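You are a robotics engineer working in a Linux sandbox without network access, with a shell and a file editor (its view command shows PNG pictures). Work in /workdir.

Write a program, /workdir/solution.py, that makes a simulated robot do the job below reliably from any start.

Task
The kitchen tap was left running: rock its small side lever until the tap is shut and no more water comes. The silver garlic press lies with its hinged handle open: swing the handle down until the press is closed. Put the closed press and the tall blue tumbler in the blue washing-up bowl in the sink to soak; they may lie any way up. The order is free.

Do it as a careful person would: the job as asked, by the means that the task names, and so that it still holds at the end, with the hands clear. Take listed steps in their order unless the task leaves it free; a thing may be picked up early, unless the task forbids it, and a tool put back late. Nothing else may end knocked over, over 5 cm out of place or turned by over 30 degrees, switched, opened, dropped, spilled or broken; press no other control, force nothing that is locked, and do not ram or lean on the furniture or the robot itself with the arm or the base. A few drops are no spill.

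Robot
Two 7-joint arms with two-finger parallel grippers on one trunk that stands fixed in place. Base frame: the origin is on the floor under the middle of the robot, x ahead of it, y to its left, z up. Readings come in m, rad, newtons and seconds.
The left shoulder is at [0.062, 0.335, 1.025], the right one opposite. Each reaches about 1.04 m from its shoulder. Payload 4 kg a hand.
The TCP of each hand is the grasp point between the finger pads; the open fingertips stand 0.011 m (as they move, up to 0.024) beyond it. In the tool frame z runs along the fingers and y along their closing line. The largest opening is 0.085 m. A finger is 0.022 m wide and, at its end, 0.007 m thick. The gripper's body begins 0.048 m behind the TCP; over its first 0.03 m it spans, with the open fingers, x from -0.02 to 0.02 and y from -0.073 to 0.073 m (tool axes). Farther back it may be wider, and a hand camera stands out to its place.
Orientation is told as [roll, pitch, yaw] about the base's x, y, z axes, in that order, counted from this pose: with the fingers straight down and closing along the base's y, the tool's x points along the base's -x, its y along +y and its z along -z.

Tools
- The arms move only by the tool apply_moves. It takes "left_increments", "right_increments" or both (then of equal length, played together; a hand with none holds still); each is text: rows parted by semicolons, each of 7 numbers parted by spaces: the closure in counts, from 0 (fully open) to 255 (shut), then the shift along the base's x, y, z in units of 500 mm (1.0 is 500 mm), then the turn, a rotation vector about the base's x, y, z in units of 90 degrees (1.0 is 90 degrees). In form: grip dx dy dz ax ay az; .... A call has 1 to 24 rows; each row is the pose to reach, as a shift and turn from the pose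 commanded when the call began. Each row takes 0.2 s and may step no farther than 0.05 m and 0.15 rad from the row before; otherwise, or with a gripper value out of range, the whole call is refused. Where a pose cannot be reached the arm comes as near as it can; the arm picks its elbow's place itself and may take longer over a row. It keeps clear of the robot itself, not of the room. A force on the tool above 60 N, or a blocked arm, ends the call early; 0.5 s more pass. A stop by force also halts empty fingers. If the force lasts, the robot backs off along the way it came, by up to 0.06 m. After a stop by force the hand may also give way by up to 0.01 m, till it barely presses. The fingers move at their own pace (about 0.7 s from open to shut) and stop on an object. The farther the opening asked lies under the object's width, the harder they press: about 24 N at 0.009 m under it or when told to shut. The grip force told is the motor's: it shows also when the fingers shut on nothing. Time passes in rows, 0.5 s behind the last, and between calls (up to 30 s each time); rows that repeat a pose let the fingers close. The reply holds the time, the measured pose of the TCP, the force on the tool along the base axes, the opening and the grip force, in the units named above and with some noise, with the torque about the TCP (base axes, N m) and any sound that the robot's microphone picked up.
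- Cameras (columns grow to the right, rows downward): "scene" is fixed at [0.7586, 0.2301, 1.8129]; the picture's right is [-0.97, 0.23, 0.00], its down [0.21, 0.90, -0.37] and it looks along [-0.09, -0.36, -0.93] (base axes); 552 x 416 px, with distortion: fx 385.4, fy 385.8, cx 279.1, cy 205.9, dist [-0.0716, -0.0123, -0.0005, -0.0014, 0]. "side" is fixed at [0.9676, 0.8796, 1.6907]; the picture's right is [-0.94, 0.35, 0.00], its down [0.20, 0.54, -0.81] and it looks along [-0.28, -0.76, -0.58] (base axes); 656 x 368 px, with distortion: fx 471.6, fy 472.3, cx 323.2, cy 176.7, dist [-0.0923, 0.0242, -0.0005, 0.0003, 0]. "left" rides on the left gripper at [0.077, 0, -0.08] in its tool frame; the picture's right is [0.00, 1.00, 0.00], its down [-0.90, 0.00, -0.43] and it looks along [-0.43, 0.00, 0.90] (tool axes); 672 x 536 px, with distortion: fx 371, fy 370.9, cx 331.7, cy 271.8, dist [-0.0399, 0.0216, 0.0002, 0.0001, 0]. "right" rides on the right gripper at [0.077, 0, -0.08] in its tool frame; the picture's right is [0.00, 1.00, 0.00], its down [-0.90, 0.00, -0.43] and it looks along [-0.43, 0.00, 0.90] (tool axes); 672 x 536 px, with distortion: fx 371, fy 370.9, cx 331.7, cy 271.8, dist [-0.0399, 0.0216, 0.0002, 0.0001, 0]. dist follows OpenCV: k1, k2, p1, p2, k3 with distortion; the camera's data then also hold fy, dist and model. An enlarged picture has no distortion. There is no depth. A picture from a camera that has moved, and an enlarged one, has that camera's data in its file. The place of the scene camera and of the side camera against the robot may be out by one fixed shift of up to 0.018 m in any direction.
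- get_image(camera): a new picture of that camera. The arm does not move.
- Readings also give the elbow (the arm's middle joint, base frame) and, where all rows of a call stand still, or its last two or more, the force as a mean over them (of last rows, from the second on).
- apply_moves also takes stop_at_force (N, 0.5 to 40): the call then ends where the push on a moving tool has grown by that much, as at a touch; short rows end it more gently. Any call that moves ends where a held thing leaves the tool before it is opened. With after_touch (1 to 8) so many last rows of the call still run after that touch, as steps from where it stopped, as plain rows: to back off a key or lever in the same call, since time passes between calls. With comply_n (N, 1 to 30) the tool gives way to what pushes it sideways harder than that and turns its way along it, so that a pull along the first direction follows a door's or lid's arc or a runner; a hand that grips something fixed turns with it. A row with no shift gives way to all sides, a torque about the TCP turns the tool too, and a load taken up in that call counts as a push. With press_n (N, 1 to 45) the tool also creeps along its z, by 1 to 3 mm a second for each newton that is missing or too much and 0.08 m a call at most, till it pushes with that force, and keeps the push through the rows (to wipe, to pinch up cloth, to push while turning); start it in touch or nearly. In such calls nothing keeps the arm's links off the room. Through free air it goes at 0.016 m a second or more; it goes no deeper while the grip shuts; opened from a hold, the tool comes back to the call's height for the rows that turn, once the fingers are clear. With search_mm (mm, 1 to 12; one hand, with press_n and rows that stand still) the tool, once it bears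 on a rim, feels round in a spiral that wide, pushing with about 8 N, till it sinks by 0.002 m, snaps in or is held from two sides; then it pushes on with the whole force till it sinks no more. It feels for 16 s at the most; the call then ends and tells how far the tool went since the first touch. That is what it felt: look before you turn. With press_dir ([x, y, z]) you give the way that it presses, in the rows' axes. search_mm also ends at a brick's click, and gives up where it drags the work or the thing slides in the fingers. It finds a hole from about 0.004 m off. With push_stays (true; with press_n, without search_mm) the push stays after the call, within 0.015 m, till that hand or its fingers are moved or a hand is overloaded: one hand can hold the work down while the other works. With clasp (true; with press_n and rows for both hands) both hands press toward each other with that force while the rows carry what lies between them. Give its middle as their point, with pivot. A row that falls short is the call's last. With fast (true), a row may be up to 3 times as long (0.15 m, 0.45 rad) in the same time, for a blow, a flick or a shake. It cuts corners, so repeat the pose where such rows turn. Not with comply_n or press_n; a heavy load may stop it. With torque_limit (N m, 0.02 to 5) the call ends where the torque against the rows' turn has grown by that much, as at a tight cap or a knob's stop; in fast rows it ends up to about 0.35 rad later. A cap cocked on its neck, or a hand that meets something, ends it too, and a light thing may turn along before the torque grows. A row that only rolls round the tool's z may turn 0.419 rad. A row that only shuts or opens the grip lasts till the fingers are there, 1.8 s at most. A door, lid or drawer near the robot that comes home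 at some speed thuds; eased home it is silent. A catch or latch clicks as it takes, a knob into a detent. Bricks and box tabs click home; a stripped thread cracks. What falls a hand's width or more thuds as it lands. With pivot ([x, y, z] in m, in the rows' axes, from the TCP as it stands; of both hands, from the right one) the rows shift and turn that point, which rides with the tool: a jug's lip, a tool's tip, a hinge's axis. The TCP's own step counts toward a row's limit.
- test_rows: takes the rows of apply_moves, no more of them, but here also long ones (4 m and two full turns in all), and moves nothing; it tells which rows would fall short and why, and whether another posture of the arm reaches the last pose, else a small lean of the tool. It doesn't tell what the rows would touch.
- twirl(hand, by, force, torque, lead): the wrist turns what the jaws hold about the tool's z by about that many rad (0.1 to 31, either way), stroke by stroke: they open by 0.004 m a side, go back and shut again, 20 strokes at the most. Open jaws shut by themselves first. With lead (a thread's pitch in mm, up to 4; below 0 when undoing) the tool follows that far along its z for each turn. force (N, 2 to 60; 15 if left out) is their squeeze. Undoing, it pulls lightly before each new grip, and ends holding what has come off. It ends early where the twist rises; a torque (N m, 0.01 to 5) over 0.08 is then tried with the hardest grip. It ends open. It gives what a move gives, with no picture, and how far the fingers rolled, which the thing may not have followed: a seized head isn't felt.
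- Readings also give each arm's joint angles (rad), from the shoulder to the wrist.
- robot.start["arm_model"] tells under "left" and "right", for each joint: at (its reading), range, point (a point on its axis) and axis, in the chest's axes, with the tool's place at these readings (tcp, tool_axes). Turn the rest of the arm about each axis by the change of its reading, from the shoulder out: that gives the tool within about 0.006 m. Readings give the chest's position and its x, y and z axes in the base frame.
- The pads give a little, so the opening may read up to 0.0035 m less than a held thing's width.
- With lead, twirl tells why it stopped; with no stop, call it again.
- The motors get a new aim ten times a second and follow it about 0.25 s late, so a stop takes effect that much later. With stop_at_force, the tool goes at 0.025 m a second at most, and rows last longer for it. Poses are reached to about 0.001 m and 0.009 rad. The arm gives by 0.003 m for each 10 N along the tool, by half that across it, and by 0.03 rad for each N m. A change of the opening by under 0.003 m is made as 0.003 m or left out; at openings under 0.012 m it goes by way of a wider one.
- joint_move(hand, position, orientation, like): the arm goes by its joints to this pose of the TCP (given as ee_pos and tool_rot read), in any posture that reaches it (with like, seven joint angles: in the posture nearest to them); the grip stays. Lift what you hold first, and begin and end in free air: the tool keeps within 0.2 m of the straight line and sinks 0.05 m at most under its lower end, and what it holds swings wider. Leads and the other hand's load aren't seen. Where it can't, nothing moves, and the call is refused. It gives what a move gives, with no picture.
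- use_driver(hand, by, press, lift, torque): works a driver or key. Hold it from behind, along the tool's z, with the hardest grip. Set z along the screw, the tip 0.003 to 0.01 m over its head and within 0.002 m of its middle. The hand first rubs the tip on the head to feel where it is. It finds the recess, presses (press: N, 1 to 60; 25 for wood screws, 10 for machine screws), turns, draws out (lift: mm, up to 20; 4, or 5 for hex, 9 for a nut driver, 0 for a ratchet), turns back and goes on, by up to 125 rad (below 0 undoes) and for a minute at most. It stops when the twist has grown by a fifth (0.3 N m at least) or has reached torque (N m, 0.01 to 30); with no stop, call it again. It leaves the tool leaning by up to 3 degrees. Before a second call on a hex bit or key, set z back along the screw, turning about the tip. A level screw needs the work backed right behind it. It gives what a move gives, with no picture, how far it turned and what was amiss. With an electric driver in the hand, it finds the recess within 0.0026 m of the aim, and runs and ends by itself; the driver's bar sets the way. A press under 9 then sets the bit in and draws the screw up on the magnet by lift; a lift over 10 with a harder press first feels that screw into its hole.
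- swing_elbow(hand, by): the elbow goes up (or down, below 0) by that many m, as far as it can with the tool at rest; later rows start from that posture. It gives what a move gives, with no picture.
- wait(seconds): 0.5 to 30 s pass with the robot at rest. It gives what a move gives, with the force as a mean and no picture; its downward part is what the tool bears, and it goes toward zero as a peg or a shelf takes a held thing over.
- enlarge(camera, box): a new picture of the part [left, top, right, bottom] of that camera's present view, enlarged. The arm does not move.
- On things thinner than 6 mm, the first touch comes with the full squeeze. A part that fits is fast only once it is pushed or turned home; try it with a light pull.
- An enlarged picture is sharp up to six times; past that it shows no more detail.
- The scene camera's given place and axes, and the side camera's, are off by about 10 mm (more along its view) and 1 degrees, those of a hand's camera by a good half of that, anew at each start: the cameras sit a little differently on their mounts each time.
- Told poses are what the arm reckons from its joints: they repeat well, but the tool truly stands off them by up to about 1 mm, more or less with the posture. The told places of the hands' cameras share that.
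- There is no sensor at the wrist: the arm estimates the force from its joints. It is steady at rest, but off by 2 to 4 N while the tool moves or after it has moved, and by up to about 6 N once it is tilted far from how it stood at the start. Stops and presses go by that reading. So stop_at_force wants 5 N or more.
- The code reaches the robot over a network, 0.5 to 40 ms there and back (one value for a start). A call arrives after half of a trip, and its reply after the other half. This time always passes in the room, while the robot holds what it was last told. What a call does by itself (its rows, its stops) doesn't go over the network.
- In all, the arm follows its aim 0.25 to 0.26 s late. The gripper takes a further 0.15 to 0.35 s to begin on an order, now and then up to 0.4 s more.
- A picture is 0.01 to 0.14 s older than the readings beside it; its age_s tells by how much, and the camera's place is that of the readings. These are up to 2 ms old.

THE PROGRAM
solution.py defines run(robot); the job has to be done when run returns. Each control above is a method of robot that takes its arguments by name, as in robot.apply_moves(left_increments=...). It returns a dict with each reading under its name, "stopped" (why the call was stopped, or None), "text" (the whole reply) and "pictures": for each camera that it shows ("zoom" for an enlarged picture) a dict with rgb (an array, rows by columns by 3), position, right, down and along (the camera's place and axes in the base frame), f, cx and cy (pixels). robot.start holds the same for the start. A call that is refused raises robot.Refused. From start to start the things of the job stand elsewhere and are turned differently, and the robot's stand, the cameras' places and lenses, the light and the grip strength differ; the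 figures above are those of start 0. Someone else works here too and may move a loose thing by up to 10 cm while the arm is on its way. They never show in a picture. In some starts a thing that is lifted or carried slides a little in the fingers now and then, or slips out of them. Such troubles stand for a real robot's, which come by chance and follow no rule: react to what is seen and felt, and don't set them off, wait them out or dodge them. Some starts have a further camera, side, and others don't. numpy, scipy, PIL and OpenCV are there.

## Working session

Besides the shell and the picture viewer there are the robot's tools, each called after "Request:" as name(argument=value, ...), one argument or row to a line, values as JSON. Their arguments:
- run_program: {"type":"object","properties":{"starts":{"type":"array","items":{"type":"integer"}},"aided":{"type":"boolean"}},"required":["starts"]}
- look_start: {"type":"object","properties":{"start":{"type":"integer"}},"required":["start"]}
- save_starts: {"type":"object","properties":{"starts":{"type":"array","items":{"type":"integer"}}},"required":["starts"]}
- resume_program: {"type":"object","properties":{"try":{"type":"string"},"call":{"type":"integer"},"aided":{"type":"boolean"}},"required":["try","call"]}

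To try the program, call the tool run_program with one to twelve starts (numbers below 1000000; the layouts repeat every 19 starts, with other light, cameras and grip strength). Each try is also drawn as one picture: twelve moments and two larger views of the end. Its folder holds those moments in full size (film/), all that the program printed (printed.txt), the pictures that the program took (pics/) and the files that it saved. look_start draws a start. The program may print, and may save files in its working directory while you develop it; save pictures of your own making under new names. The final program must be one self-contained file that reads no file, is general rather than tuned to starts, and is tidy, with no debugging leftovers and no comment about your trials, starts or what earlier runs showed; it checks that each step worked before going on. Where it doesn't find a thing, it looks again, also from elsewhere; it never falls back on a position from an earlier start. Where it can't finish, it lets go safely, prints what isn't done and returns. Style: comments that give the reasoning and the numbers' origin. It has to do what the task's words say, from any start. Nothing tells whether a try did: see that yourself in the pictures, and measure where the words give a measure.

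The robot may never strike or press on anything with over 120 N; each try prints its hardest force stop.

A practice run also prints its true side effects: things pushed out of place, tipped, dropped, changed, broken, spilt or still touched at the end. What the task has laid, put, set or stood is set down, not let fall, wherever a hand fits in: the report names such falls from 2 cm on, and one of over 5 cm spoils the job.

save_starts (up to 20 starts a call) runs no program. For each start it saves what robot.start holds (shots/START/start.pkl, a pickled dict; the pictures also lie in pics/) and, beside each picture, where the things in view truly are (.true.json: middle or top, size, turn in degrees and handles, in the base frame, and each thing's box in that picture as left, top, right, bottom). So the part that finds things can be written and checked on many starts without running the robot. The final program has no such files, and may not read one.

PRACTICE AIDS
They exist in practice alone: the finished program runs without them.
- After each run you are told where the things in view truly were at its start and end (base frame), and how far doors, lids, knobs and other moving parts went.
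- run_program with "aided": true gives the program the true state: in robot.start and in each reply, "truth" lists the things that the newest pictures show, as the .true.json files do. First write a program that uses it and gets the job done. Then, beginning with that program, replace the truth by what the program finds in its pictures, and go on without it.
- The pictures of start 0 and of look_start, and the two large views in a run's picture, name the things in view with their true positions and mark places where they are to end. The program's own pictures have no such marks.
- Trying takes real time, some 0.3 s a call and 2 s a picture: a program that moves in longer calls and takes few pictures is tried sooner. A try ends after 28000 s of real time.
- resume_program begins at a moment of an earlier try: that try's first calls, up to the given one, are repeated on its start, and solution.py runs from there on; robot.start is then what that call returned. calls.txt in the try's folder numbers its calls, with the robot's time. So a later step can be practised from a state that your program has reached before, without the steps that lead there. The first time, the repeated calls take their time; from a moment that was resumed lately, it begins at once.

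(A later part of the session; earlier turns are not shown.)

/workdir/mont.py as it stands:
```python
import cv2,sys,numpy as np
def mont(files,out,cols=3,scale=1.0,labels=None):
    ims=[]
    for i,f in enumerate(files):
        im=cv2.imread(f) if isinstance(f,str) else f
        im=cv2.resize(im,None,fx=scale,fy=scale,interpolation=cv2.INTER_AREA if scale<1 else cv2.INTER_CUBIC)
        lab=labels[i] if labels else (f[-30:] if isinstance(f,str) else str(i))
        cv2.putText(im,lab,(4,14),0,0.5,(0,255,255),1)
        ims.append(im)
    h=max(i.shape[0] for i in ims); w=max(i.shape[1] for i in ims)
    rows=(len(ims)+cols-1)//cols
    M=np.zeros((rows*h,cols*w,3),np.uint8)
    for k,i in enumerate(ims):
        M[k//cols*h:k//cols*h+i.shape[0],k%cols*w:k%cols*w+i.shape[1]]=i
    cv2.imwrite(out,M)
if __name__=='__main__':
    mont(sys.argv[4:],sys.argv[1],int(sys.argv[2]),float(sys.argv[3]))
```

View /workdir/view/sc1.png

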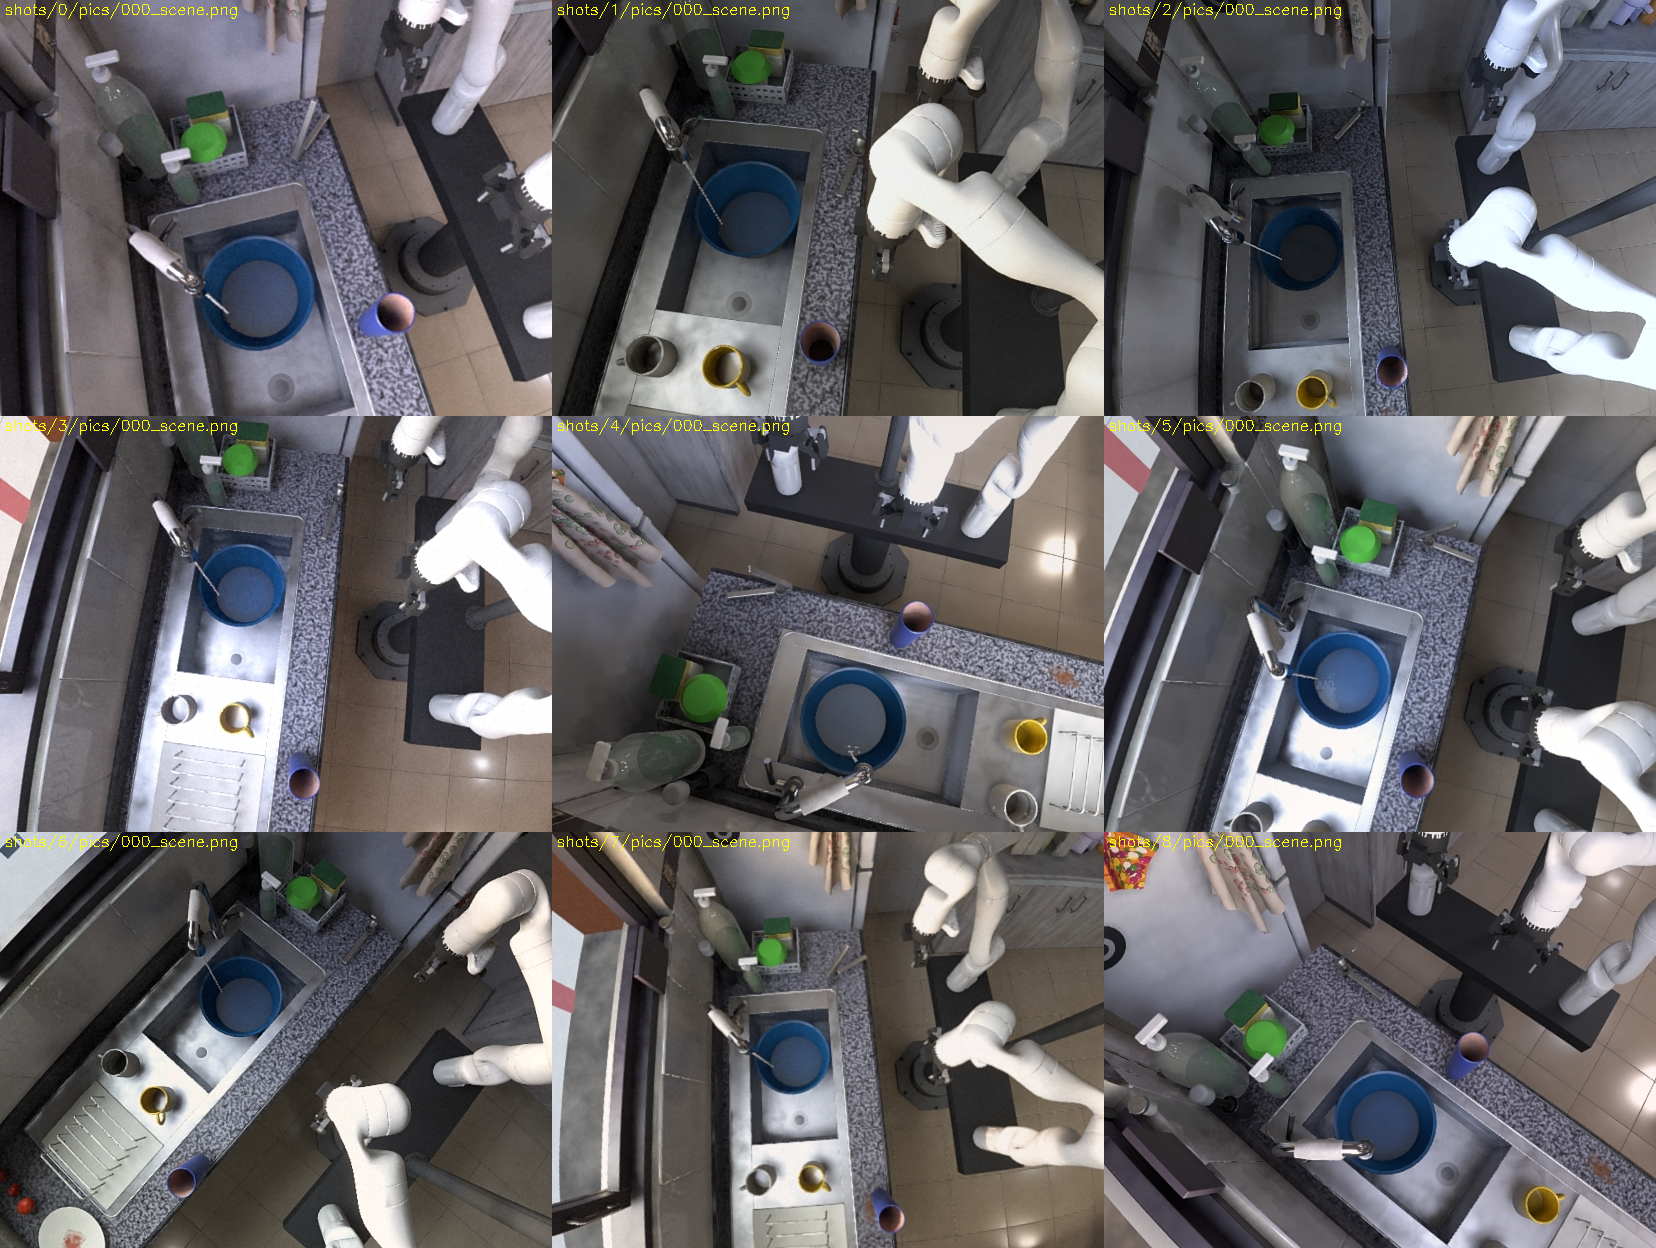

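View /workdir/view/sc2.png

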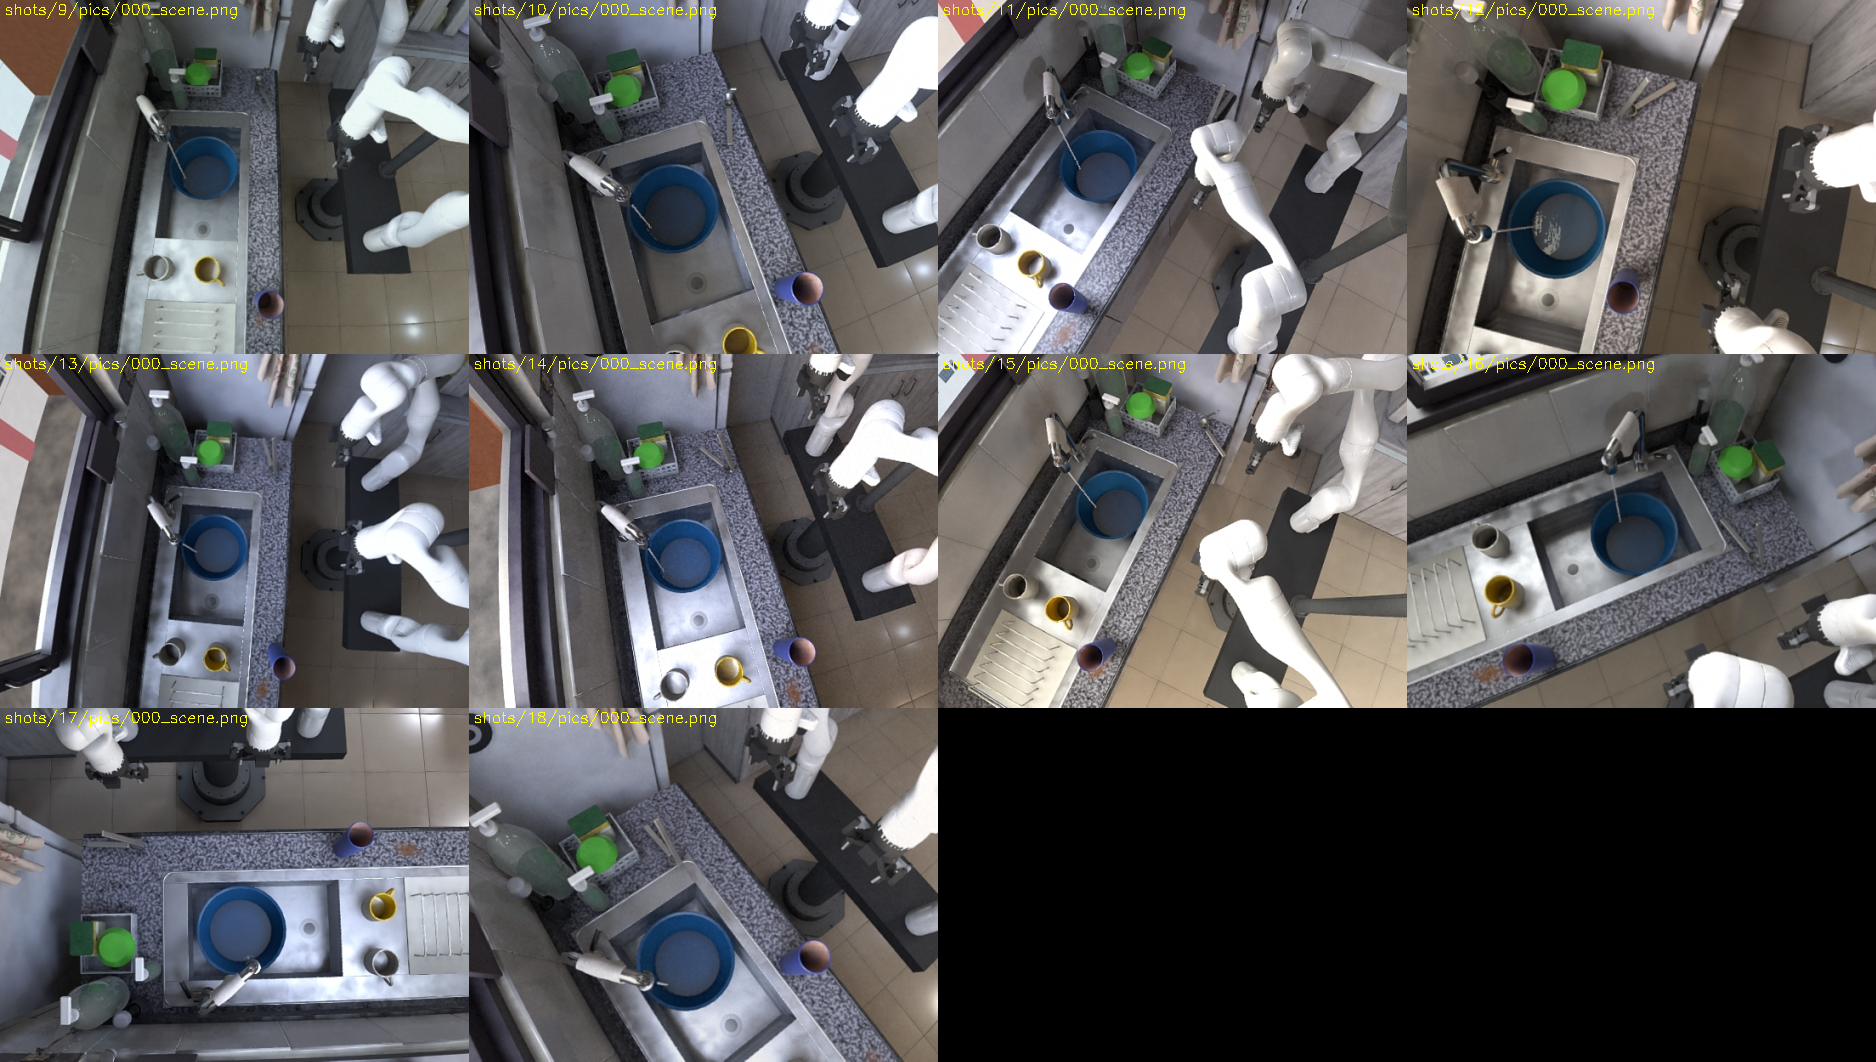

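View /workdir/view/sd1.png

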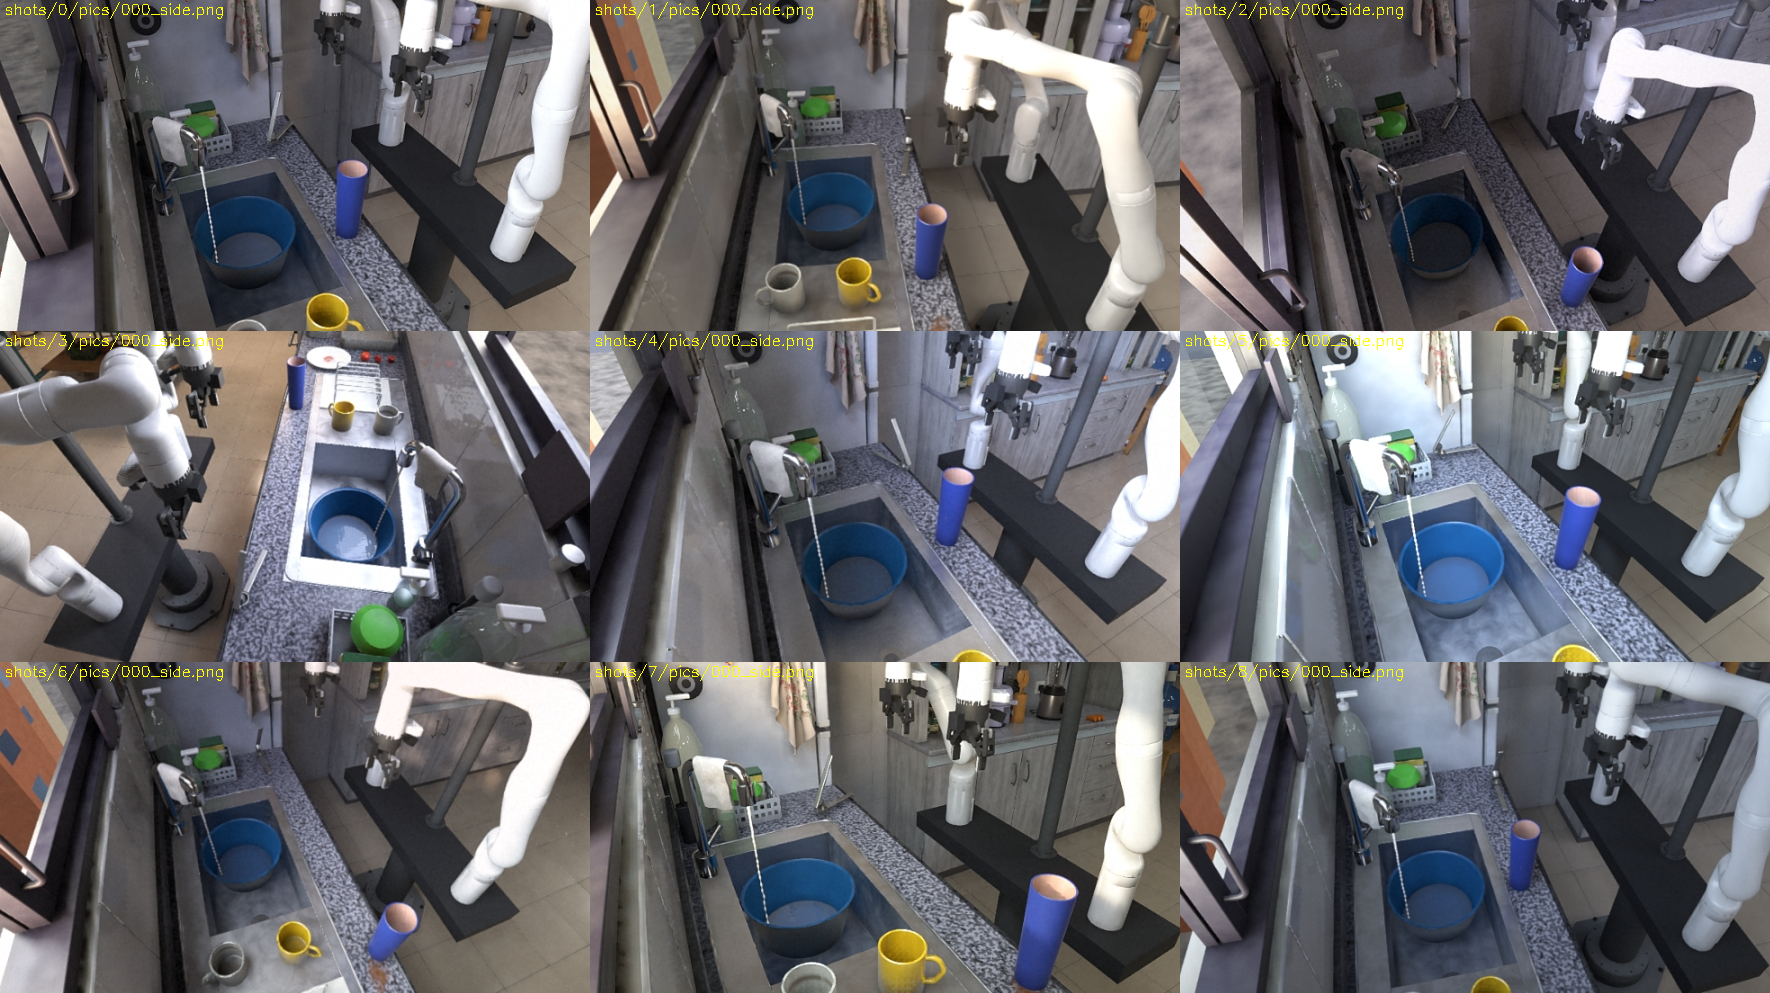

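```bash
cd /workdir; cat > solution.py <<'E'
import numpy as np, cv2, pickle
def run(robot):
    s=robot.start
    print(s.keys())
    print(s['truth'])
    for cam,box in [('scene',[120,190,230,290]),('scene',[270,90,350,170]),('side',[150,120,260,250]),('side',[270,90,350,170]),('right',[220,250,380,480])]:
        r=robot.enlarge(camera=cam,box=box)
        p=r['pictures']['zoom']
        print({k:(v if k!='rgb' else v.shape) for k,v in p.items()})
    print(r['text'])
    r=robot.test_rows(right_increments='0 1.0 0.2 -0.3 0 -0.3 0')
    print(r)
    r=robot.apply_moves(right_increments='0 0.05 0 0 0 0 0;0 0.1 0 0 0 0 0')
    print(r['text'], r.keys(), r['pictures'].keys())
    r=robot.get_image(camera='right')
    print(r['text'], r.keys(), r['pictures'].keys())
    print([m for m in dir(robot) if not m.startswith('_')])
E
```

```text
(no output)
```

Request:
run_program(
  starts=[0],
  aided=true,
)

```text
start 0: the program ran to its end; ended at 1 s after 8 calls; force stops 0; side effects: none; picture: runs/002_start0/film.png
truly, at the start (base frame, m): kitchen tap middle [0.948, -0.101, 0.965], turned to 14.0 degrees (shut 0.0, open 40.0); garlic press handle middle [0.587, -0.25, 0.988], turned to 59.9 degrees (shut 0.0, open 115.0); garlic press middle [0.549, -0.286, 0.916], turned -47.0 degrees; washing-up bowl middle [0.785, 0.065, 0.798], turned 180.0 degrees; tall tumbler middle [0.548, 0.212, 1.003], turned 176.0 degrees; floral tea towel middle [0.585, -0.522, 1.213], its own corners [[0.584, -0.535, 1.485], [0.655, -0.552, 1.194], [0.596, -0.524, 0.989], [0.491, -0.556, 1.106]], 11% lying open; small pot holder middle [0.576, -0.544, 1.361], its own corners [[0.575, -0.545, 1.424], [0.522, -0.529, 1.361], [0.577, -0.541, 1.301],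 [0.631, -0.542, 1.363]], 34% lying open
truly, at the end (base frame, m): kitchen tap middle [0.948, -0.101, 0.965], turned to 14.0 degrees (shut 0.0, open 40.0); garlic press handle middle [0.587, -0.25, 0.988], turned to 59.9 degrees (shut 0.0, open 115.0); garlic press middle [0.549, -0.286, 0.916], turned -47.0 degrees; washing-up bowl middle [0.785, 0.065, 0.798], turned 180.0 degrees; tall tumbler middle [0.548, 0.212, 1.003], turned 176.0 degrees; floral tea towel middle [0.585, -0.522, 1.213], its own corners [[0.584, -0.535, 1.485], [0.655, -0.552, 1.194], [0.596, -0.524, 0.989], [0.491, -0.556, 1.106]], 11% lying open; small pot holder middle [0.576, -0.544, 1.361], its own corners [[0.575, -0.545, 1.424], [0.522, -0.529, 1.361], [0.577, -0.541, 1.301], [0.631, -0.542, 1.363]], 34% lying open; sponge middle [0.798, -0.382, 1.008]; dish paste tub middle [0.825, -0.293, 0.965], turned 180.0 degrees; soap block middle [0.8, -0.367, 0.949], turned 180.0 degrees; hand soap bottle pump middle [0.881, -0.203, 1.103], slid to -0.0 (shut 0.0, open 0.014)
truly, parts that move: kitchen tap turns from 0 (shut) to 40 (open) degrees: 14 at the start, 14 to 14 on the way, 14 at the end; garlic press handle turns from 0 (shut) to 115 (open) degrees: 59.9 at the start, 59.9 to 59.9 on the way, 59.9 at the end; hand soap bottle pump slides from 0 (shut) to 14 (open) mm: -0 at the start, -0 to -0 on the way, -0 at the end
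ivot': [0.61, -0.228, 0.924], 'now': 59.9, 'shut_open': [0.0, 115.0]}, {'name': 'garlic press', 'centre': [0.549, -0.286, 0.916], 'size': [0.036, 0.178, 0.025], 'yaw': -47.0, 'tilt': 0, 'foot_top_z': [0.903, 0.928]}, {'name': 'washing-up bowl', 'centre': [0.785, 0.065, 0.798], 'size': [0.282, 0.275, 0.131], 'yaw': 180.0, 'tilt': 0, 'foot_top_z': [0.733, 0.864]}, {'name': 'tall tumbler', 'centre': [0.548, 0.212, 1.003], 'size': [0.07, 0.071, 0.2], 'yaw': 176.0, 'tilt': 0, 'foot_top_z': [0.903, 1.103]}, {'name': 'floral tea towel', 'centre': [0.585, -0.522, 1.213], 'corners': [[0.491, -0.556, 1.106], [0.655, -0.552, 1.194], [0.664, -0.487, 1.19], [0.525, -0.473, 1.085]], 'top_z': 1.485, 'own_corners': [[0.584, -0.535, 1.485], [0.655, -0.552, 1.194], [0.596, -0.524, 0.989], [0.491, -0.556, 1.106]], 'lies_open': 0.11}, {'name': 'small pot holder', 'centre': [0.576, -0.544, 1.361], 'corners': [[0.631, -0.542, 1.363], [0.631, -0.542, 1.363], [0.522, -0.529, 1.361], [0.522, -0.529, 1.361]], 'top_z': 1.424, 'own_corners': [[0.575, -0.545, 1.424], [0.522, -0.529, 1.361], [0.577, -0.541, 1.301], [0.631, -0.542, 1.363]], 'lies_open': 0.34}], 'pictures': {}}
t: 1.1
left_ee_pos: [0.3556, 0.1221, 1.1999]
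left_tool_rot: [0.0, -0.002, -0.002]
left_force: [1.0, 1.5, 2.7]
left_ft_torque: [-0.12, 0.09, 0.14]
left_gripper_width: 0.0851
left_gripper_force: 0.0
left_joint angles: [0.445, 0.138, -0.204, 1.22, 0.03, 1.785, 2.503]
left_elbow: [0.1129, 0.3108, 1.4421]
right_ee_pos: [0.4414, -0.2396, 1.184]
right_tool_rot: [0.0, 0.004, 0.0]
right_force: [0.0, 2.2, 0.0]
right_ft_torque: [-0.32, 0.19, -0.2]
right_gripper_width: 0.0851
right_gripper_force: 0.0
right_joint angles: [2.482, -0.431, 1.714, 1.218, 0.438, 1.834, 2.508]
right_elbow: [0.2019, -0.4239, 1.41]
right joints allow a turn about the tool's z of: [5.934, -0.873]
chest position: [-0.0001, -0.0, 1.0249]
chest axes: [[1.0, 0.0, 0.0001], [0.0, 1.0, 0.0], [-0.0001, 0.0, 1.0]] dict_keys(['stopped', 'text', 't', 'left_ee_pos', 'left_tool_rot', 'left_force', 'left_ft_torque', 'left_gripper_width', 'left_gripper_force', 'left_joint angles', 'left_elbow', 'right_ee_pos', 'right_tool_rot', 'right_force', 'right_ft_torque', 'right_gripper_width', 'right_gripper_force', 'right_joint angles', 'right_elbow', "right joints allow a turn about the tool's z of", 'chest position', 'chest axes', 'truth', 'pictures']) dict_keys([])
taken dict_keys(['stopped', 'text', 'taken', 'truth', 'pictures']) dict_keys(['right'])
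['Refused', 'start']
```

```bash
cd /workdir; ls -R runs | head -60; cat runs/002_start0/calls.txt; grep -v "^\[{" runs/002_start0/printed.txt | cut -c1-900 | head -60
```

```text
runs:
002_start0

runs/002_start0:
calls.txt
film
film.png
pics
printed.txt
solution.py

runs/002_start0/film:
00_0s.png
01_0s.png
02_0s.png
03_0s.png
04_0s.png
05_0s.png
06_1s.png
07_1s.png
08_1s.png
09_1s.png
10_1s.png
11_1s.png

runs/002_start0/pics:
000_left.json
000_left.png
000_right.json
000_right.png
000_scene.json
000_scene.png
000_side.json
000_side.png
001_zoom.json
001_zoom.png
002_zoom.json
002_zoom.png
003_zoom.json
003_zoom.png
004_zoom.json
004_zoom.png
005_zoom.json
005_zoom.png
008_right.json
008_right.png
1 0.1 s enlarge
2 0.1 s enlarge
3 0.1 s enlarge
4 0.1 s enlarge
5 0.1 s enlarge
6 0.2 s test_rows
7 1.1 s apply_moves
8 1.1 s get_image
dict_keys(['stopped', 'text', 't', 'left_ee_pos', 'left_tool_rot', 'left_force', 'left_ft_torque', 'left_gripper_width', 'left_gripper_force', 'left_joint angles', 'left_elbow', 'right_ee_pos', 'right_tool_rot', 'right_force', 'right_ft_torque', 'right_gripper_width', 'right_gripper_force', 'right_joint angles', 'right_elbow', 'chest position', 'chest axes', 'truth', 'pictures', 'arm_model'])
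{'position': array([0.7586, 0.2301, 1.8129]), 'right': array([-0.9732,  0.2299,  0.    ]), 'down': array([ 0.2132,  0.9025, -0.3742]), 'along': array([-0.086 , -0.3642, -0.9274]), 'f': 1585.0, 'cx': 709.2, 'cy': 65.9, 'age_s': 0.079, 'rgb': (417, 552, 3)}
{'position': array([0.7586, 0.2301, 1.8129]), 'right': array([-0.9732,  0.2299,  0.    ]), 'down': array([ 0.2132,  0.9025, -0.3742]), 'along': array([-0.086 , -0.3642, -0.9274]), 'f': 1984.3, 'cx': 115.0, 'cy': 601.7, 'age_s': 0.099, 'rgb': (417, 552, 3)}
{'position': array([0.9676, 0.8796, 1.6907]), 'right': array([-0.9382,  0.3462,  0.    ]), 'down': array([ 0.201 ,  0.5448, -0.8141]), 'along': array([-0.2818, -0.7638, -0.5807]), 'f': 1335.6, 'cx': 666.5, 'cy': 162.5, 'age_s': 0.073, 'rgb': (373, 656, 3)}
{'position': array([0.9676, 0.8796, 1.6907]), 'right': array([-0.9382,  0.3462,  0.    ]), 'down': array([ 0.201 ,  0.5448, -0.8141]), 'along': array([-0.2818, -0.7638, -0.5807]), 'f': 2193.3, 'cx': 389.7, 'cy': 404.0, 'age_s': 0.093, 'rgb': (373, 656, 3)}
{'position': array([ 0.3151, -0.2406,  1.2654]), 'right': array([9.e-04, 1.e+00, 1.e-04]), 'down': array([ 9.034e-01, -8.000e-04,  4.288e-01]), 'along': array([ 4.288e-01, -3.000e-04, -9.034e-01]), 'f': 856.6, 'cx': 410.1, 'cy': 50.5, 'age_s': 0.094, 'rgb': (538, 672, 3)}
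2.31 times; it has an f, cx and cy of its own
{'stopped': None, 'text': 'right hand would fall short: row 1 (row 1: joint 1 at its end (1 is at the shoulder); short by 0.151 m and 0.122 rad; no clear posture reaches the last pose from here; it does with the tool turned by [0.332, -0.367, 0.175] rad about the base axes)', 'right hand would fall short': 'row 1 (row 1: joint 1 at its end (1 is at the shoulder); short by 0.151 m and 0.122 rad; no clear posture reaches the last pose from here; it does with the tool turned by [0.332, -0.367, 0.175] rad about the base axes)', 'truth': [{'name': 'kitchen tap', 'centre': [0.948, -0.101, 0.965], 'handles': [[0.934, -0.106, 0.98]], 'moves': 'turns', 'axis': [0.0, 1.0, 0.0], 'pivot': [0.975, -0.092, 0.938], 'now': 14.0, 'shut_open': [0.0, 40.0]}, {'name': 'garlic press handle', 'centre': [0.587, -0.25, 0.988], 'handles': [[0.566, -0.269, 1.044]], 'moves': 'turns', 'axis': [-0.69, 0.73, 0.0], 'p
t: 1.1
left_ee_pos: [0.3556, 0.1221, 1.1999]
left_tool_rot: [0.0, -0.002, -0.002]
left_force: [1.0, 1.5, 2.7]
left_ft_torque: [-0.12, 0.09, 0.14]
left_gripper_width: 0.0851
left_gripper_force: 0.0
left_joint angles: [0.445, 0.138, -0.204, 1.22, 0.03, 1.785, 2.503]
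left_elbow: [0.1129, 0.3108, 1.4421]
right_ee_pos: [0.4414, -0.2396, 1.184]
right_tool_rot: [0.0, 0.004, 0.0]
right_force: [0.0, 2.2, 0.0]
right_ft_torque: [-0.32, 0.19, -0.2]
right_gripper_width: 0.0851
right_gripper_force: 0.0
right_joint angles: [2.482, -0.431, 1.714, 1.218, 0.438, 1.834, 2.508]
right_elbow: [0.2019, -0.4239, 1.41]
right joints allow a turn about the tool's z of: [5.934, -0.873]
chest position: [-0.0001, -0.0, 1.0249]
chest axes: [[1.0, 0.0, 0.0001], [0.0, 1.0, 0.0], [-0.0001, 0.0, 1.0]] dict_keys(['stopped', 'text', 't', 'left_ee_pos', 'left_tool_rot', 'left_force', 'left_ft_torque', 'left_gripper_width', 'left_gripper_force', 'left_joint angles', 'left_elbow', 'right_ee_pos', 'right_tool_rot', 'right_force', 'right_ft_torque', 'right_gripper_width', 'right_gripper_force', 'right_joint angles', 'right_elbow', "right joints allow a turn about the tool's z of", 'chest position', 'chest axes', 'truth', 'pictures']) dict_keys([])
taken dict_keys(['stopped', 'text', 'taken', 'truth', 'pictures']) dict_keys(['right'])
['Refused', 'start']
```

```bash
cd /workdir; python3 mont.py view/a.png 3 1 runs/002_start0/pics/00{1,2,3,4,5}_zoom.png runs/002_start0/pics/008_right.png
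```

```text
(no output)
```

View /workdir/view/a.png

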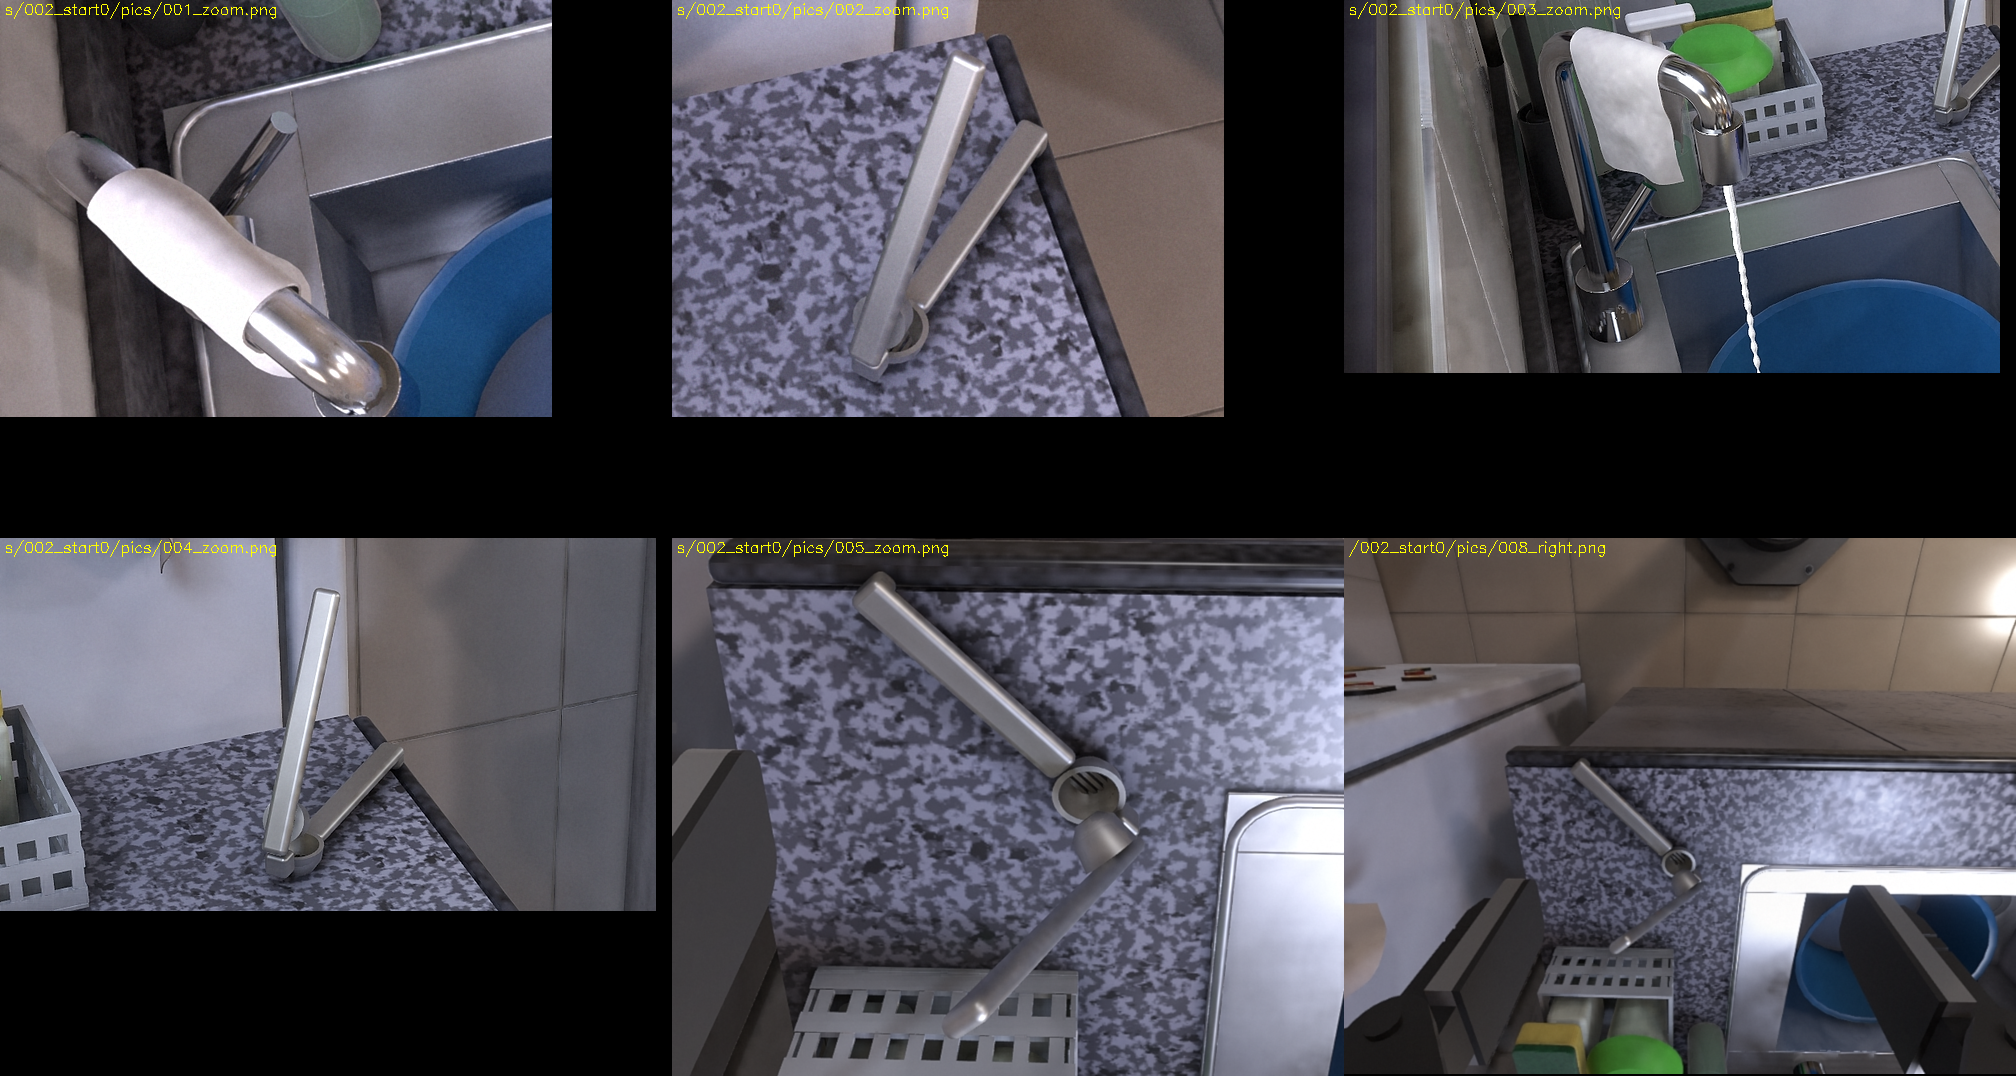

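```bash
cd /workdir; cat > d2.py <<'E'
import pickle,numpy as np
from scipy.spatial.transform import Rotation as Rot
np.set_printoptions(precision=4,suppress=True,linewidth=200)
def fk(m,q):
    R=np.eye(3);t=np.zeros(3);P=[];A=[]
    for a,p,d in zip(m['axis'],m['point'],np.array(q)-m['at']):
        a=np.array(a)/np.linalg.norm(a);p=np.array(p)
        P.append(R@p+t);A.append(R@a)
        Q=Rot.from_rotvec(a*d).as_matrix()
        t=R@(p-Q@p)+t;R=R@Q
    return np.array(P),np.array(A),R@m['tcp']+t,R@np.array(m['tool_axes']).T
for i in range(19):
    s=pickle.load(open(f'shots/{i}/start.pkl','rb'))
    print(i,s['left_joint angles'],s['right_joint angles'])
for i in (0,1,6):
    s=pickle.load(open(f'shots/{i}/start.pkl','rb'))
    for h in('left','right'):
        P,A,t,R=fk(s['arm_model'][h],np.zeros(7))
        print(h);print(np.c_[P,A]);print(t,R.T.ravel())
E
python3 d2.py
```

```text
0 [0.443, 0.138, -0.204, 1.22, 0.028, 1.785, 2.503] [2.215, -0.305, 1.55, 1.361, 0.312, 1.777, 2.541]
1 [0.529, 0.445, -0.168, 0.939, 0.072, 1.759, 2.475] [-0.866, 0.4, -1.632, 1.431, 0.405, 1.723, 2.435]
2 [0.646, 0.208, -0.052, 1.272, 0.01, 1.66, 2.447] [1.456, -0.283, 0.707, 1.307, 0.206, 2.044, 2.466]
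3 [0.574, 0.237, -0.166, 1.098, 0.04, 1.81, 2.416] [-0.375, 0.222, -0.911, 1.346, 0.175, 1.656, 2.632]
4 [0.614, 0.241, -0.133, 1.234, 0.031, 1.67, 2.402] [0.709, -0.014, 0.232, 1.271, 0.005, 1.887, 2.665]
5 [0.749, 0.246, 0.044, 1.223, -0.01, 1.672, 2.435] [1.817, -0.175, 1.405, 1.403, 0.176, 1.765, 2.761]
6 [0.738, 0.239, 0.037, 1.234, -0.009, 1.67, 2.438] [1.136, 0.227, 1.585, 1.466, -0.229, 1.674, -2.716]
7 [0.654, 0.241, -0.079, 1.232, 0.019, 1.669, 2.414] [2.072, -0.482, 1.227, 1.525, 0.463, 1.768, 2.354]
8 [0.648, 0.185, -0.016, 1.203, 0.003, 1.754, 2.48] [0.52, 0.024, 0.005, 1.3, 0.002, 1.817, 2.627]
9 [0.52, 0.103, -0.089, 1.4, 0.009, 1.639, 2.534] [-0.173, 0.23, -0.719, 1.304, 0.15, 1.662, 2.625]
10 [0.572, 0.127, -0.056, 1.372, 0.007, 1.642, 2.517] [0.278, 0.112, -0.361, 1.401, 0.04, 1.639, 2.506]
11 [0.609, 0.222, -0.115, 1.258, 0.026, 1.663, 2.423] [0.761, -0.026, 0.271, 1.36, 0.007, 1.808, 2.653]
12 [0.684, 0.23, -0.026, 1.244, 0.007, 1.667, 2.431] [1.717, -0.178, 1.021, 1.288, 0.161, 1.941, 2.498]
13 [0.576, 0.227, -0.154, 1.107, 0.037, 1.806, 2.428] [-0.869, 0.396, -1.63, 1.433, 0.401, 1.721, 2.433]
14 [0.653, 0.18, -0.012, 1.309, 0.002, 1.653, 2.477] [1.536, -0.115, 0.937, 1.377, 0.096, 1.829, 2.566]
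15 [0.651, 0.188, -0.023, 1.297, 0.002, 1.656, 2.466] [-0.913, 0.538, -1.861, 1.473, 0.527, 1.801, 2.281]
16 [0.524, 0.169, -0.159, 1.325, 0.026, 1.648, 2.463] [0.216, 0.096, -0.407, 1.419, 0.038, 1.635, 2.522]
17 [0.504, 0.14, -0.145, 1.29, 0.021, 1.712, 2.499] [-0.757, 0.351, -1.475, 1.398, 0.353, 1.698, 2.477]
18 [0.735, 0.264, 0.016, 1.119, -0.003, 1.759, 2.421] [2.101, -0.396, 1.356, 1.499, 0.394, 1.719, 2.44]
left
[[ 0.06    0.33   -0.1284  0.      0.     -1.    ]
 [ 0.06    0.3354 -0.     -0.      1.      0.    ]
 [ 0.06    0.3417  0.2104 -0.      0.0001  1.    ]
 [ 0.06    0.3354  0.4208 -0.      1.      0.    ]
 [ 0.06    0.329   0.6293 -0.0001 -0.0001  1.    ]
 [ 0.06    0.3288  0.7352  0.0001  1.      0.    ]
 [ 0.06    0.3287  0.9026 -0.0001 -0.0001  1.    ]]
[0.06   0.3286 1.0447] [-1.      0.0001 -0.0001 -0.0001 -1.     -0.0001 -0.0001 -0.0001  1.    ]
right
[[ 0.06   -0.33   -0.1284  0.      0.      1.    ]
 [ 0.06   -0.3354 -0.      0.      1.      0.    ]
 [ 0.06   -0.3418  0.2103  0.      0.     -1.    ]
 [ 0.06   -0.3354  0.4208  0.0001  1.      0.    ]
 [ 0.06   -0.3291  0.6292  0.0001  0.     -1.    ]
 [ 0.0599 -0.3289  0.7351 -0.      1.      0.    ]
 [ 0.0598 -0.3287  0.9026  0.0001  0.0001 -1.    ]]
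[ 0.0598 -0.3286  1.0446] [-1.     -0.     -0.0001  0.     -1.     -0.0001 -0.0001 -0.0001  1.    ]
left
[[ 0.06    0.33   -0.1284  0.      0.     -1.    ]
 [ 0.06    0.3353  0.      0.      1.      0.    ]
 [ 0.06    0.3417  0.2104 -0.0001 -0.      1.    ]
 [ 0.06    0.3354  0.4208 -0.      1.      0.    ]
 [ 0.0599  0.329   0.6292 -0.0001 -0.0001  1.    ]
 [ 0.0599  0.3288  0.7351  0.      1.      0.0001]
 [ 0.0599  0.3286  0.9026 -0.0001 -0.0001  1.    ]]
[0.0598 0.3285 1.0446] [-1.      0.     -0.0001 -0.     -1.     -0.0001 -0.0001 -0.0001  1.    ]
right
[[ 0.06   -0.33   -0.1284  0.      0.      1.    ]
 [ 0.06   -0.3354  0.     -0.      1.      0.    ]
 [ 0.06   -0.3417  0.2104 -0.0001  0.     -1.    ]
 [ 0.06   -0.3354  0.4208  0.0001  1.      0.0001]
 [ 0.06   -0.329   0.6291 -0.0001  0.     -1.    ]
 [ 0.06   -0.3288  0.7351  0.0001  1.      0.    ]
 [ 0.06   -0.3286  0.9025 -0.      0.0001 -1.    ]]
[ 0.06   -0.3286  1.0446] [-1.      0.0001  0.     -0.0001 -1.     -0.0001  0.     -0.0001  1.    ]
left
[[ 0.06    0.33   -0.1284  0.      0.     -1.    ]
 [ 0.06    0.3354  0.      0.      1.      0.    ]
 [ 0.06    0.3418  0.2104  0.0001 -0.      1.    ]
 [ 0.0601  0.3353  0.4208 -0.      1.      0.    ]
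 [ 0.0601  0.329   0.6292  0.0001 -0.      1.    ]
 [ 0.06    0.3288  0.7351 -0.0001  1.      0.0001]
 [ 0.06    0.3286  0.9026  0.     -0.0001  1.    ]]
[0.06   0.3286 1.0446] [-1.     -0.      0.      0.     -1.     -0.0001  0.     -0.0001  1.    ]
right
[[ 0.06   -0.33   -0.1284  0.      0.      1.    ]
 [ 0.06   -0.3354  0.     -0.      1.      0.    ]
 [ 0.06   -0.3418  0.2104  0.      0.     -1.    ]
 [ 0.06   -0.3354  0.4207  0.0001  1.     -0.    ]
 [ 0.06   -0.329   0.6292  0.0001 -0.     -1.    ]
 [ 0.0599 -0.3289  0.7351  0.0001  1.     -0.0001]
 [ 0.0599 -0.3287  0.9026 -0.     -0.     -1.    ]]
[ 0.0598 -0.3287  1.0446] [-1.  0.  0. -0. -1.  0.  0.  0.  1.]
```

```bash
cd /workdir; cat > base.py <<'E'
import numpy as np, cv2, pickle, json
from scipy.spatial.transform import Rotation as Rot
np.set_printoptions(precision=4,suppress=True,linewidth=200)
R0=np.diag([-1.,1.,-1.])
UP=np.array([0,0,1.])
def unit(v):
    v=np.asarray(v,float); return v/np.linalg.norm(v)
def rotv(v): return cv2.Rodrigues(np.asarray(v,float))[0]
def vrot(R): return Rot.from_matrix(R).as_rotvec()
def tool(heading,tilt,spin=0.):
    """fingers lean by tilt from straight down toward heading; camera on the far/upper side at spin 0"""
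    return rotv([0,0,heading])@rotv([0,-tilt,0])@np.diag([1.,-1,-1])@rotv([0,0,spin])
class Arm:
    def __init__(s,robot,name):
        s.r=robot;s.name=name;s.m=robot.start['arm_model'][name];s.chest=np.array(robot.start['chest position']);s.grip=0
        s.upd(robot.start)
    def upd(s,r):
        s.last=r;n=s.name
        s.p=np.array(r[n+'_ee_pos']);s.R=Rot.from_euler('xyz',r[n+'_tool_rot']).as_matrix()@R0
        s.q=np.array(r[n+'_joint angles']);s.w=r[n+'_gripper_width'];s.f=np.array(r[n+'_force'])
        return r
    def fk(s,q):
        m=s.m;R=np.eye(3);t=s.chest.copy();P=[];A=[]
        for a,p,d in zip(m['axis'],m['point'],np.array(q)-m['at']):
            a=unit(a);p=np.array(p)
            P.append(R@p+t);A.append(R@a)
            Q=rotv(a*d)
            t=R@(p-Q@p)+t;R=R@Q
        return np.array(P),np.array(A),R@m['tcp']+t,R@np.array(m['tool_axes']).T
    def ik(s,p,R):
        sg=1 if s.name=='right' else -1
        S=s.fk(np.zeros(7))[0][1];W=p-0.3095*R[:,2];d=W-S;L=np.linalg.norm(d)
        a,b=.4208,.3143
        if L>a+b-.005: return None
        q4=np.arccos((L*L-a*a-b*b)/(2*a*b));q2=np.arccos(d[2]/L)-np.arctan2(b*np.sin(q4),a+b*np.cos(q4))
        q=np.array([sg*np.arctan2(d[1],d[0]),q2,0,q4,0,0,0])
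        M=(s.fk(q)[3]@np.diag([-1,-1,1])).T@R@np.diag([-1,-1,1])
        e=Rot.from_matrix(M).as_euler('ZYZ')
        q[4:]=[-sg*e[0],e[1],-sg*e[2]]
        for i in range(20):
            P,A,t,T=s.fk(q);e=np.r_[p-t,vrot(R@T.T)]
            if np.abs(e).max()<1e-4:break
            J=np.c_[np.cross(A,t-P),A].T
            q=q+J.T@np.linalg.solve(J@J.T+1e-5*np.eye(6),e)
        return q
    def jump(s,p,R):
        p=np.asarray(p,float)
        q=s.ik(p,R)
        r=s.upd(s.r.joint_move(hand=s.name,position=p.tolist(),orientation=Rot.from_matrix(R@R0).as_euler('xyz').tolist(),like=q.tolist()))
        print('jump',s.name,p,q,'->',s.p,s.q,r['stopped'],r['t'])
        return r
    def line(s,p,R=None,grip=None,step=.04,turn=.13,hold=0,**kw):
        R=s.R if R is None else R
        if grip is not None:s.grip=grip
        p=np.asarray(p,float)
        while True:
            d=p-s.p;v=vrot(R@s.R.T)
            n=max(1,int(np.ceil(max(np.linalg.norm(d)/step,np.linalg.norm(v)/turn))))
            ks=list(range(1,n+1))+[n]*hold
            rows=';'.join('%d %.5f %.5f %.5f %.5f %.5f %.5f'%(s.grip,*(d*k/n/.5),*(v*k/n/(np.pi/2))) for k in ks[:24])
            r=s.upd(s.r.apply_moves(**{s.name+'_increments':rows},**kw))
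            if n<=24 or r['stopped']:break
        print('line',s.name,p,'->',s.p,s.q,'F',s.f,'w',s.w,r['stopped'],r['t'])
        return r
    def look(s):
        return s.r.get_image(camera=s.name)
E
cat > m1.py <<'E'
def run(robot):
    L=Arm(robot,'left');R=Arm(robot,'right')
    D=np.radians
    r=R.jump([.45,-.25,1.25],tool(0,D(25)));print(r['text'])
    R.look();robot.get_image(camera='scene')
    R.line([.6,-.22,1.25]);R.look()
    R.line([.72,-.12,1.25],tool(0,D(45)));R.look()
    R.line([.8,-.105,1.1],tool(0,D(60)),grip=255);R.look();robot.get_image(camera='side');robot.get_image(camera='scene')
    R.line([.86,-.105,1.04],tool(0,D(60)));R.look();robot.get_image(camera='side')
    R.line([.75,-.105,1.15],tool(0,D(80)),grip=0);R.look()
    R.line([.65,-.15,1.2],tool(D(-30),D(70)),grip=0);R.look()
    R.line([.4,-.3,1.25],tool(0,D(25)))
    L.jump([.45,.25,1.25],tool(0,D(25)));L.look()
    L.line([.7,.3,1.3],tool(0,D(45)));L.look()
    L.line([.7,.1,1.2],tool(D(-20),D(45)));L.look()
    L.line([.75,.1,1.1],tool(D(-30),D(80)));L.look()
E
cat base.py m1.py > solution.py; python3 - <<'E'
exec(open('/workdir/base.py').read())
class Rb: start=pickle.load(open('/workdir/shots/0/start.pkl','rb'))
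for h in('left','right'):
    a=Arm(Rb,h)
    for p,R in [([.45,-.25,1.25],tool(0,.4)),([.86,-.105,1.04],tool(0,1.05)),([.75,.1,1.1],tool(-.5,1.4,.5))]:
        q=a.ik(np.array(p),R);print(q, None if q is None else a.fk(q)[2])
E
```

```text
None None
[ 0.6852  1.0919  0.0044  0.5568  0.8857  0.7819 -1.1035] [ 0.86  -0.105  1.04 ]
[ 0.1924  0.5457 -0.0024  1.8553 -2.6683  0.7077 -2.9578] [0.7499 0.1    1.1   ]
[ 0.297  -0.0485  0.0121  1.3296  0.1107  1.4757 -0.2738] [ 0.4499 -0.25    1.25  ]
[ 0.3998  0.7686  0.0029  1.2395  1.2458  0.3613 -1.4329] [ 0.86  -0.105  1.04 ]
[ 0.937   1.2549  0.001   0.3244  1.3986  1.4372 -2.0562] [0.75 0.1  1.1 ]
```

```bash
cd /workdir; python3 - <<'E'
s=open('base.py').read()
s=s.replace("""        q[4:]=[-sg*e[0],e[1],-sg*e[2]]
""","""        if abs(e[0])>np.pi/2: e=(np.array([e[0]+np.pi,-e[1],e[2]+np.pi])+np.pi)%(2*np.pi)-np.pi
        q[4:]=[-sg*e[0],e[1],-sg*e[2]]
""")
open('base.py','w').write(s)
E
cat > m1.py <<'E'
def run(robot):
    L=Arm(robot,'left');R=Arm(robot,'right')
    D=np.radians
    r=R.jump([.45,-.25,1.25],tool(0,D(25)));print(r['text'])
    R.look();robot.get_image(camera='scene')
    R.line([.6,-.22,1.25]);R.look()
    R.line([.72,-.12,1.25],tool(0,D(45)));R.look()
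    R.line([.8,-.105,1.1],tool(0,D(50)));R.look();robot.get_image(camera='side');robot.get_image(camera='scene')
    R.line([.87,-.105,1.04],tool(0,D(50)),grip=255);R.look();robot.get_image(camera='side')
    R.line([.75,-.105,1.2],tool(0,D(70)),grip=0);R.look()
    R.line([.65,-.15,1.2],tool(D(-20),D(55)),grip=0);R.look()
    R.line([.4,-.3,1.25],tool(0,D(25)))
    L.jump([.45,.25,1.25],tool(0,D(25)));L.look()
    L.line([.7,.3,1.3],tool(0,D(45)));L.look()
    L.line([.7,.1,1.2],tool(D(-20),D(45)));L.look()
    L.line([.78,.1,1.15],tool(D(-30),D(70)));L.look()
E
cat base.py m1.py > solution.py
```

```text
(no output)
```

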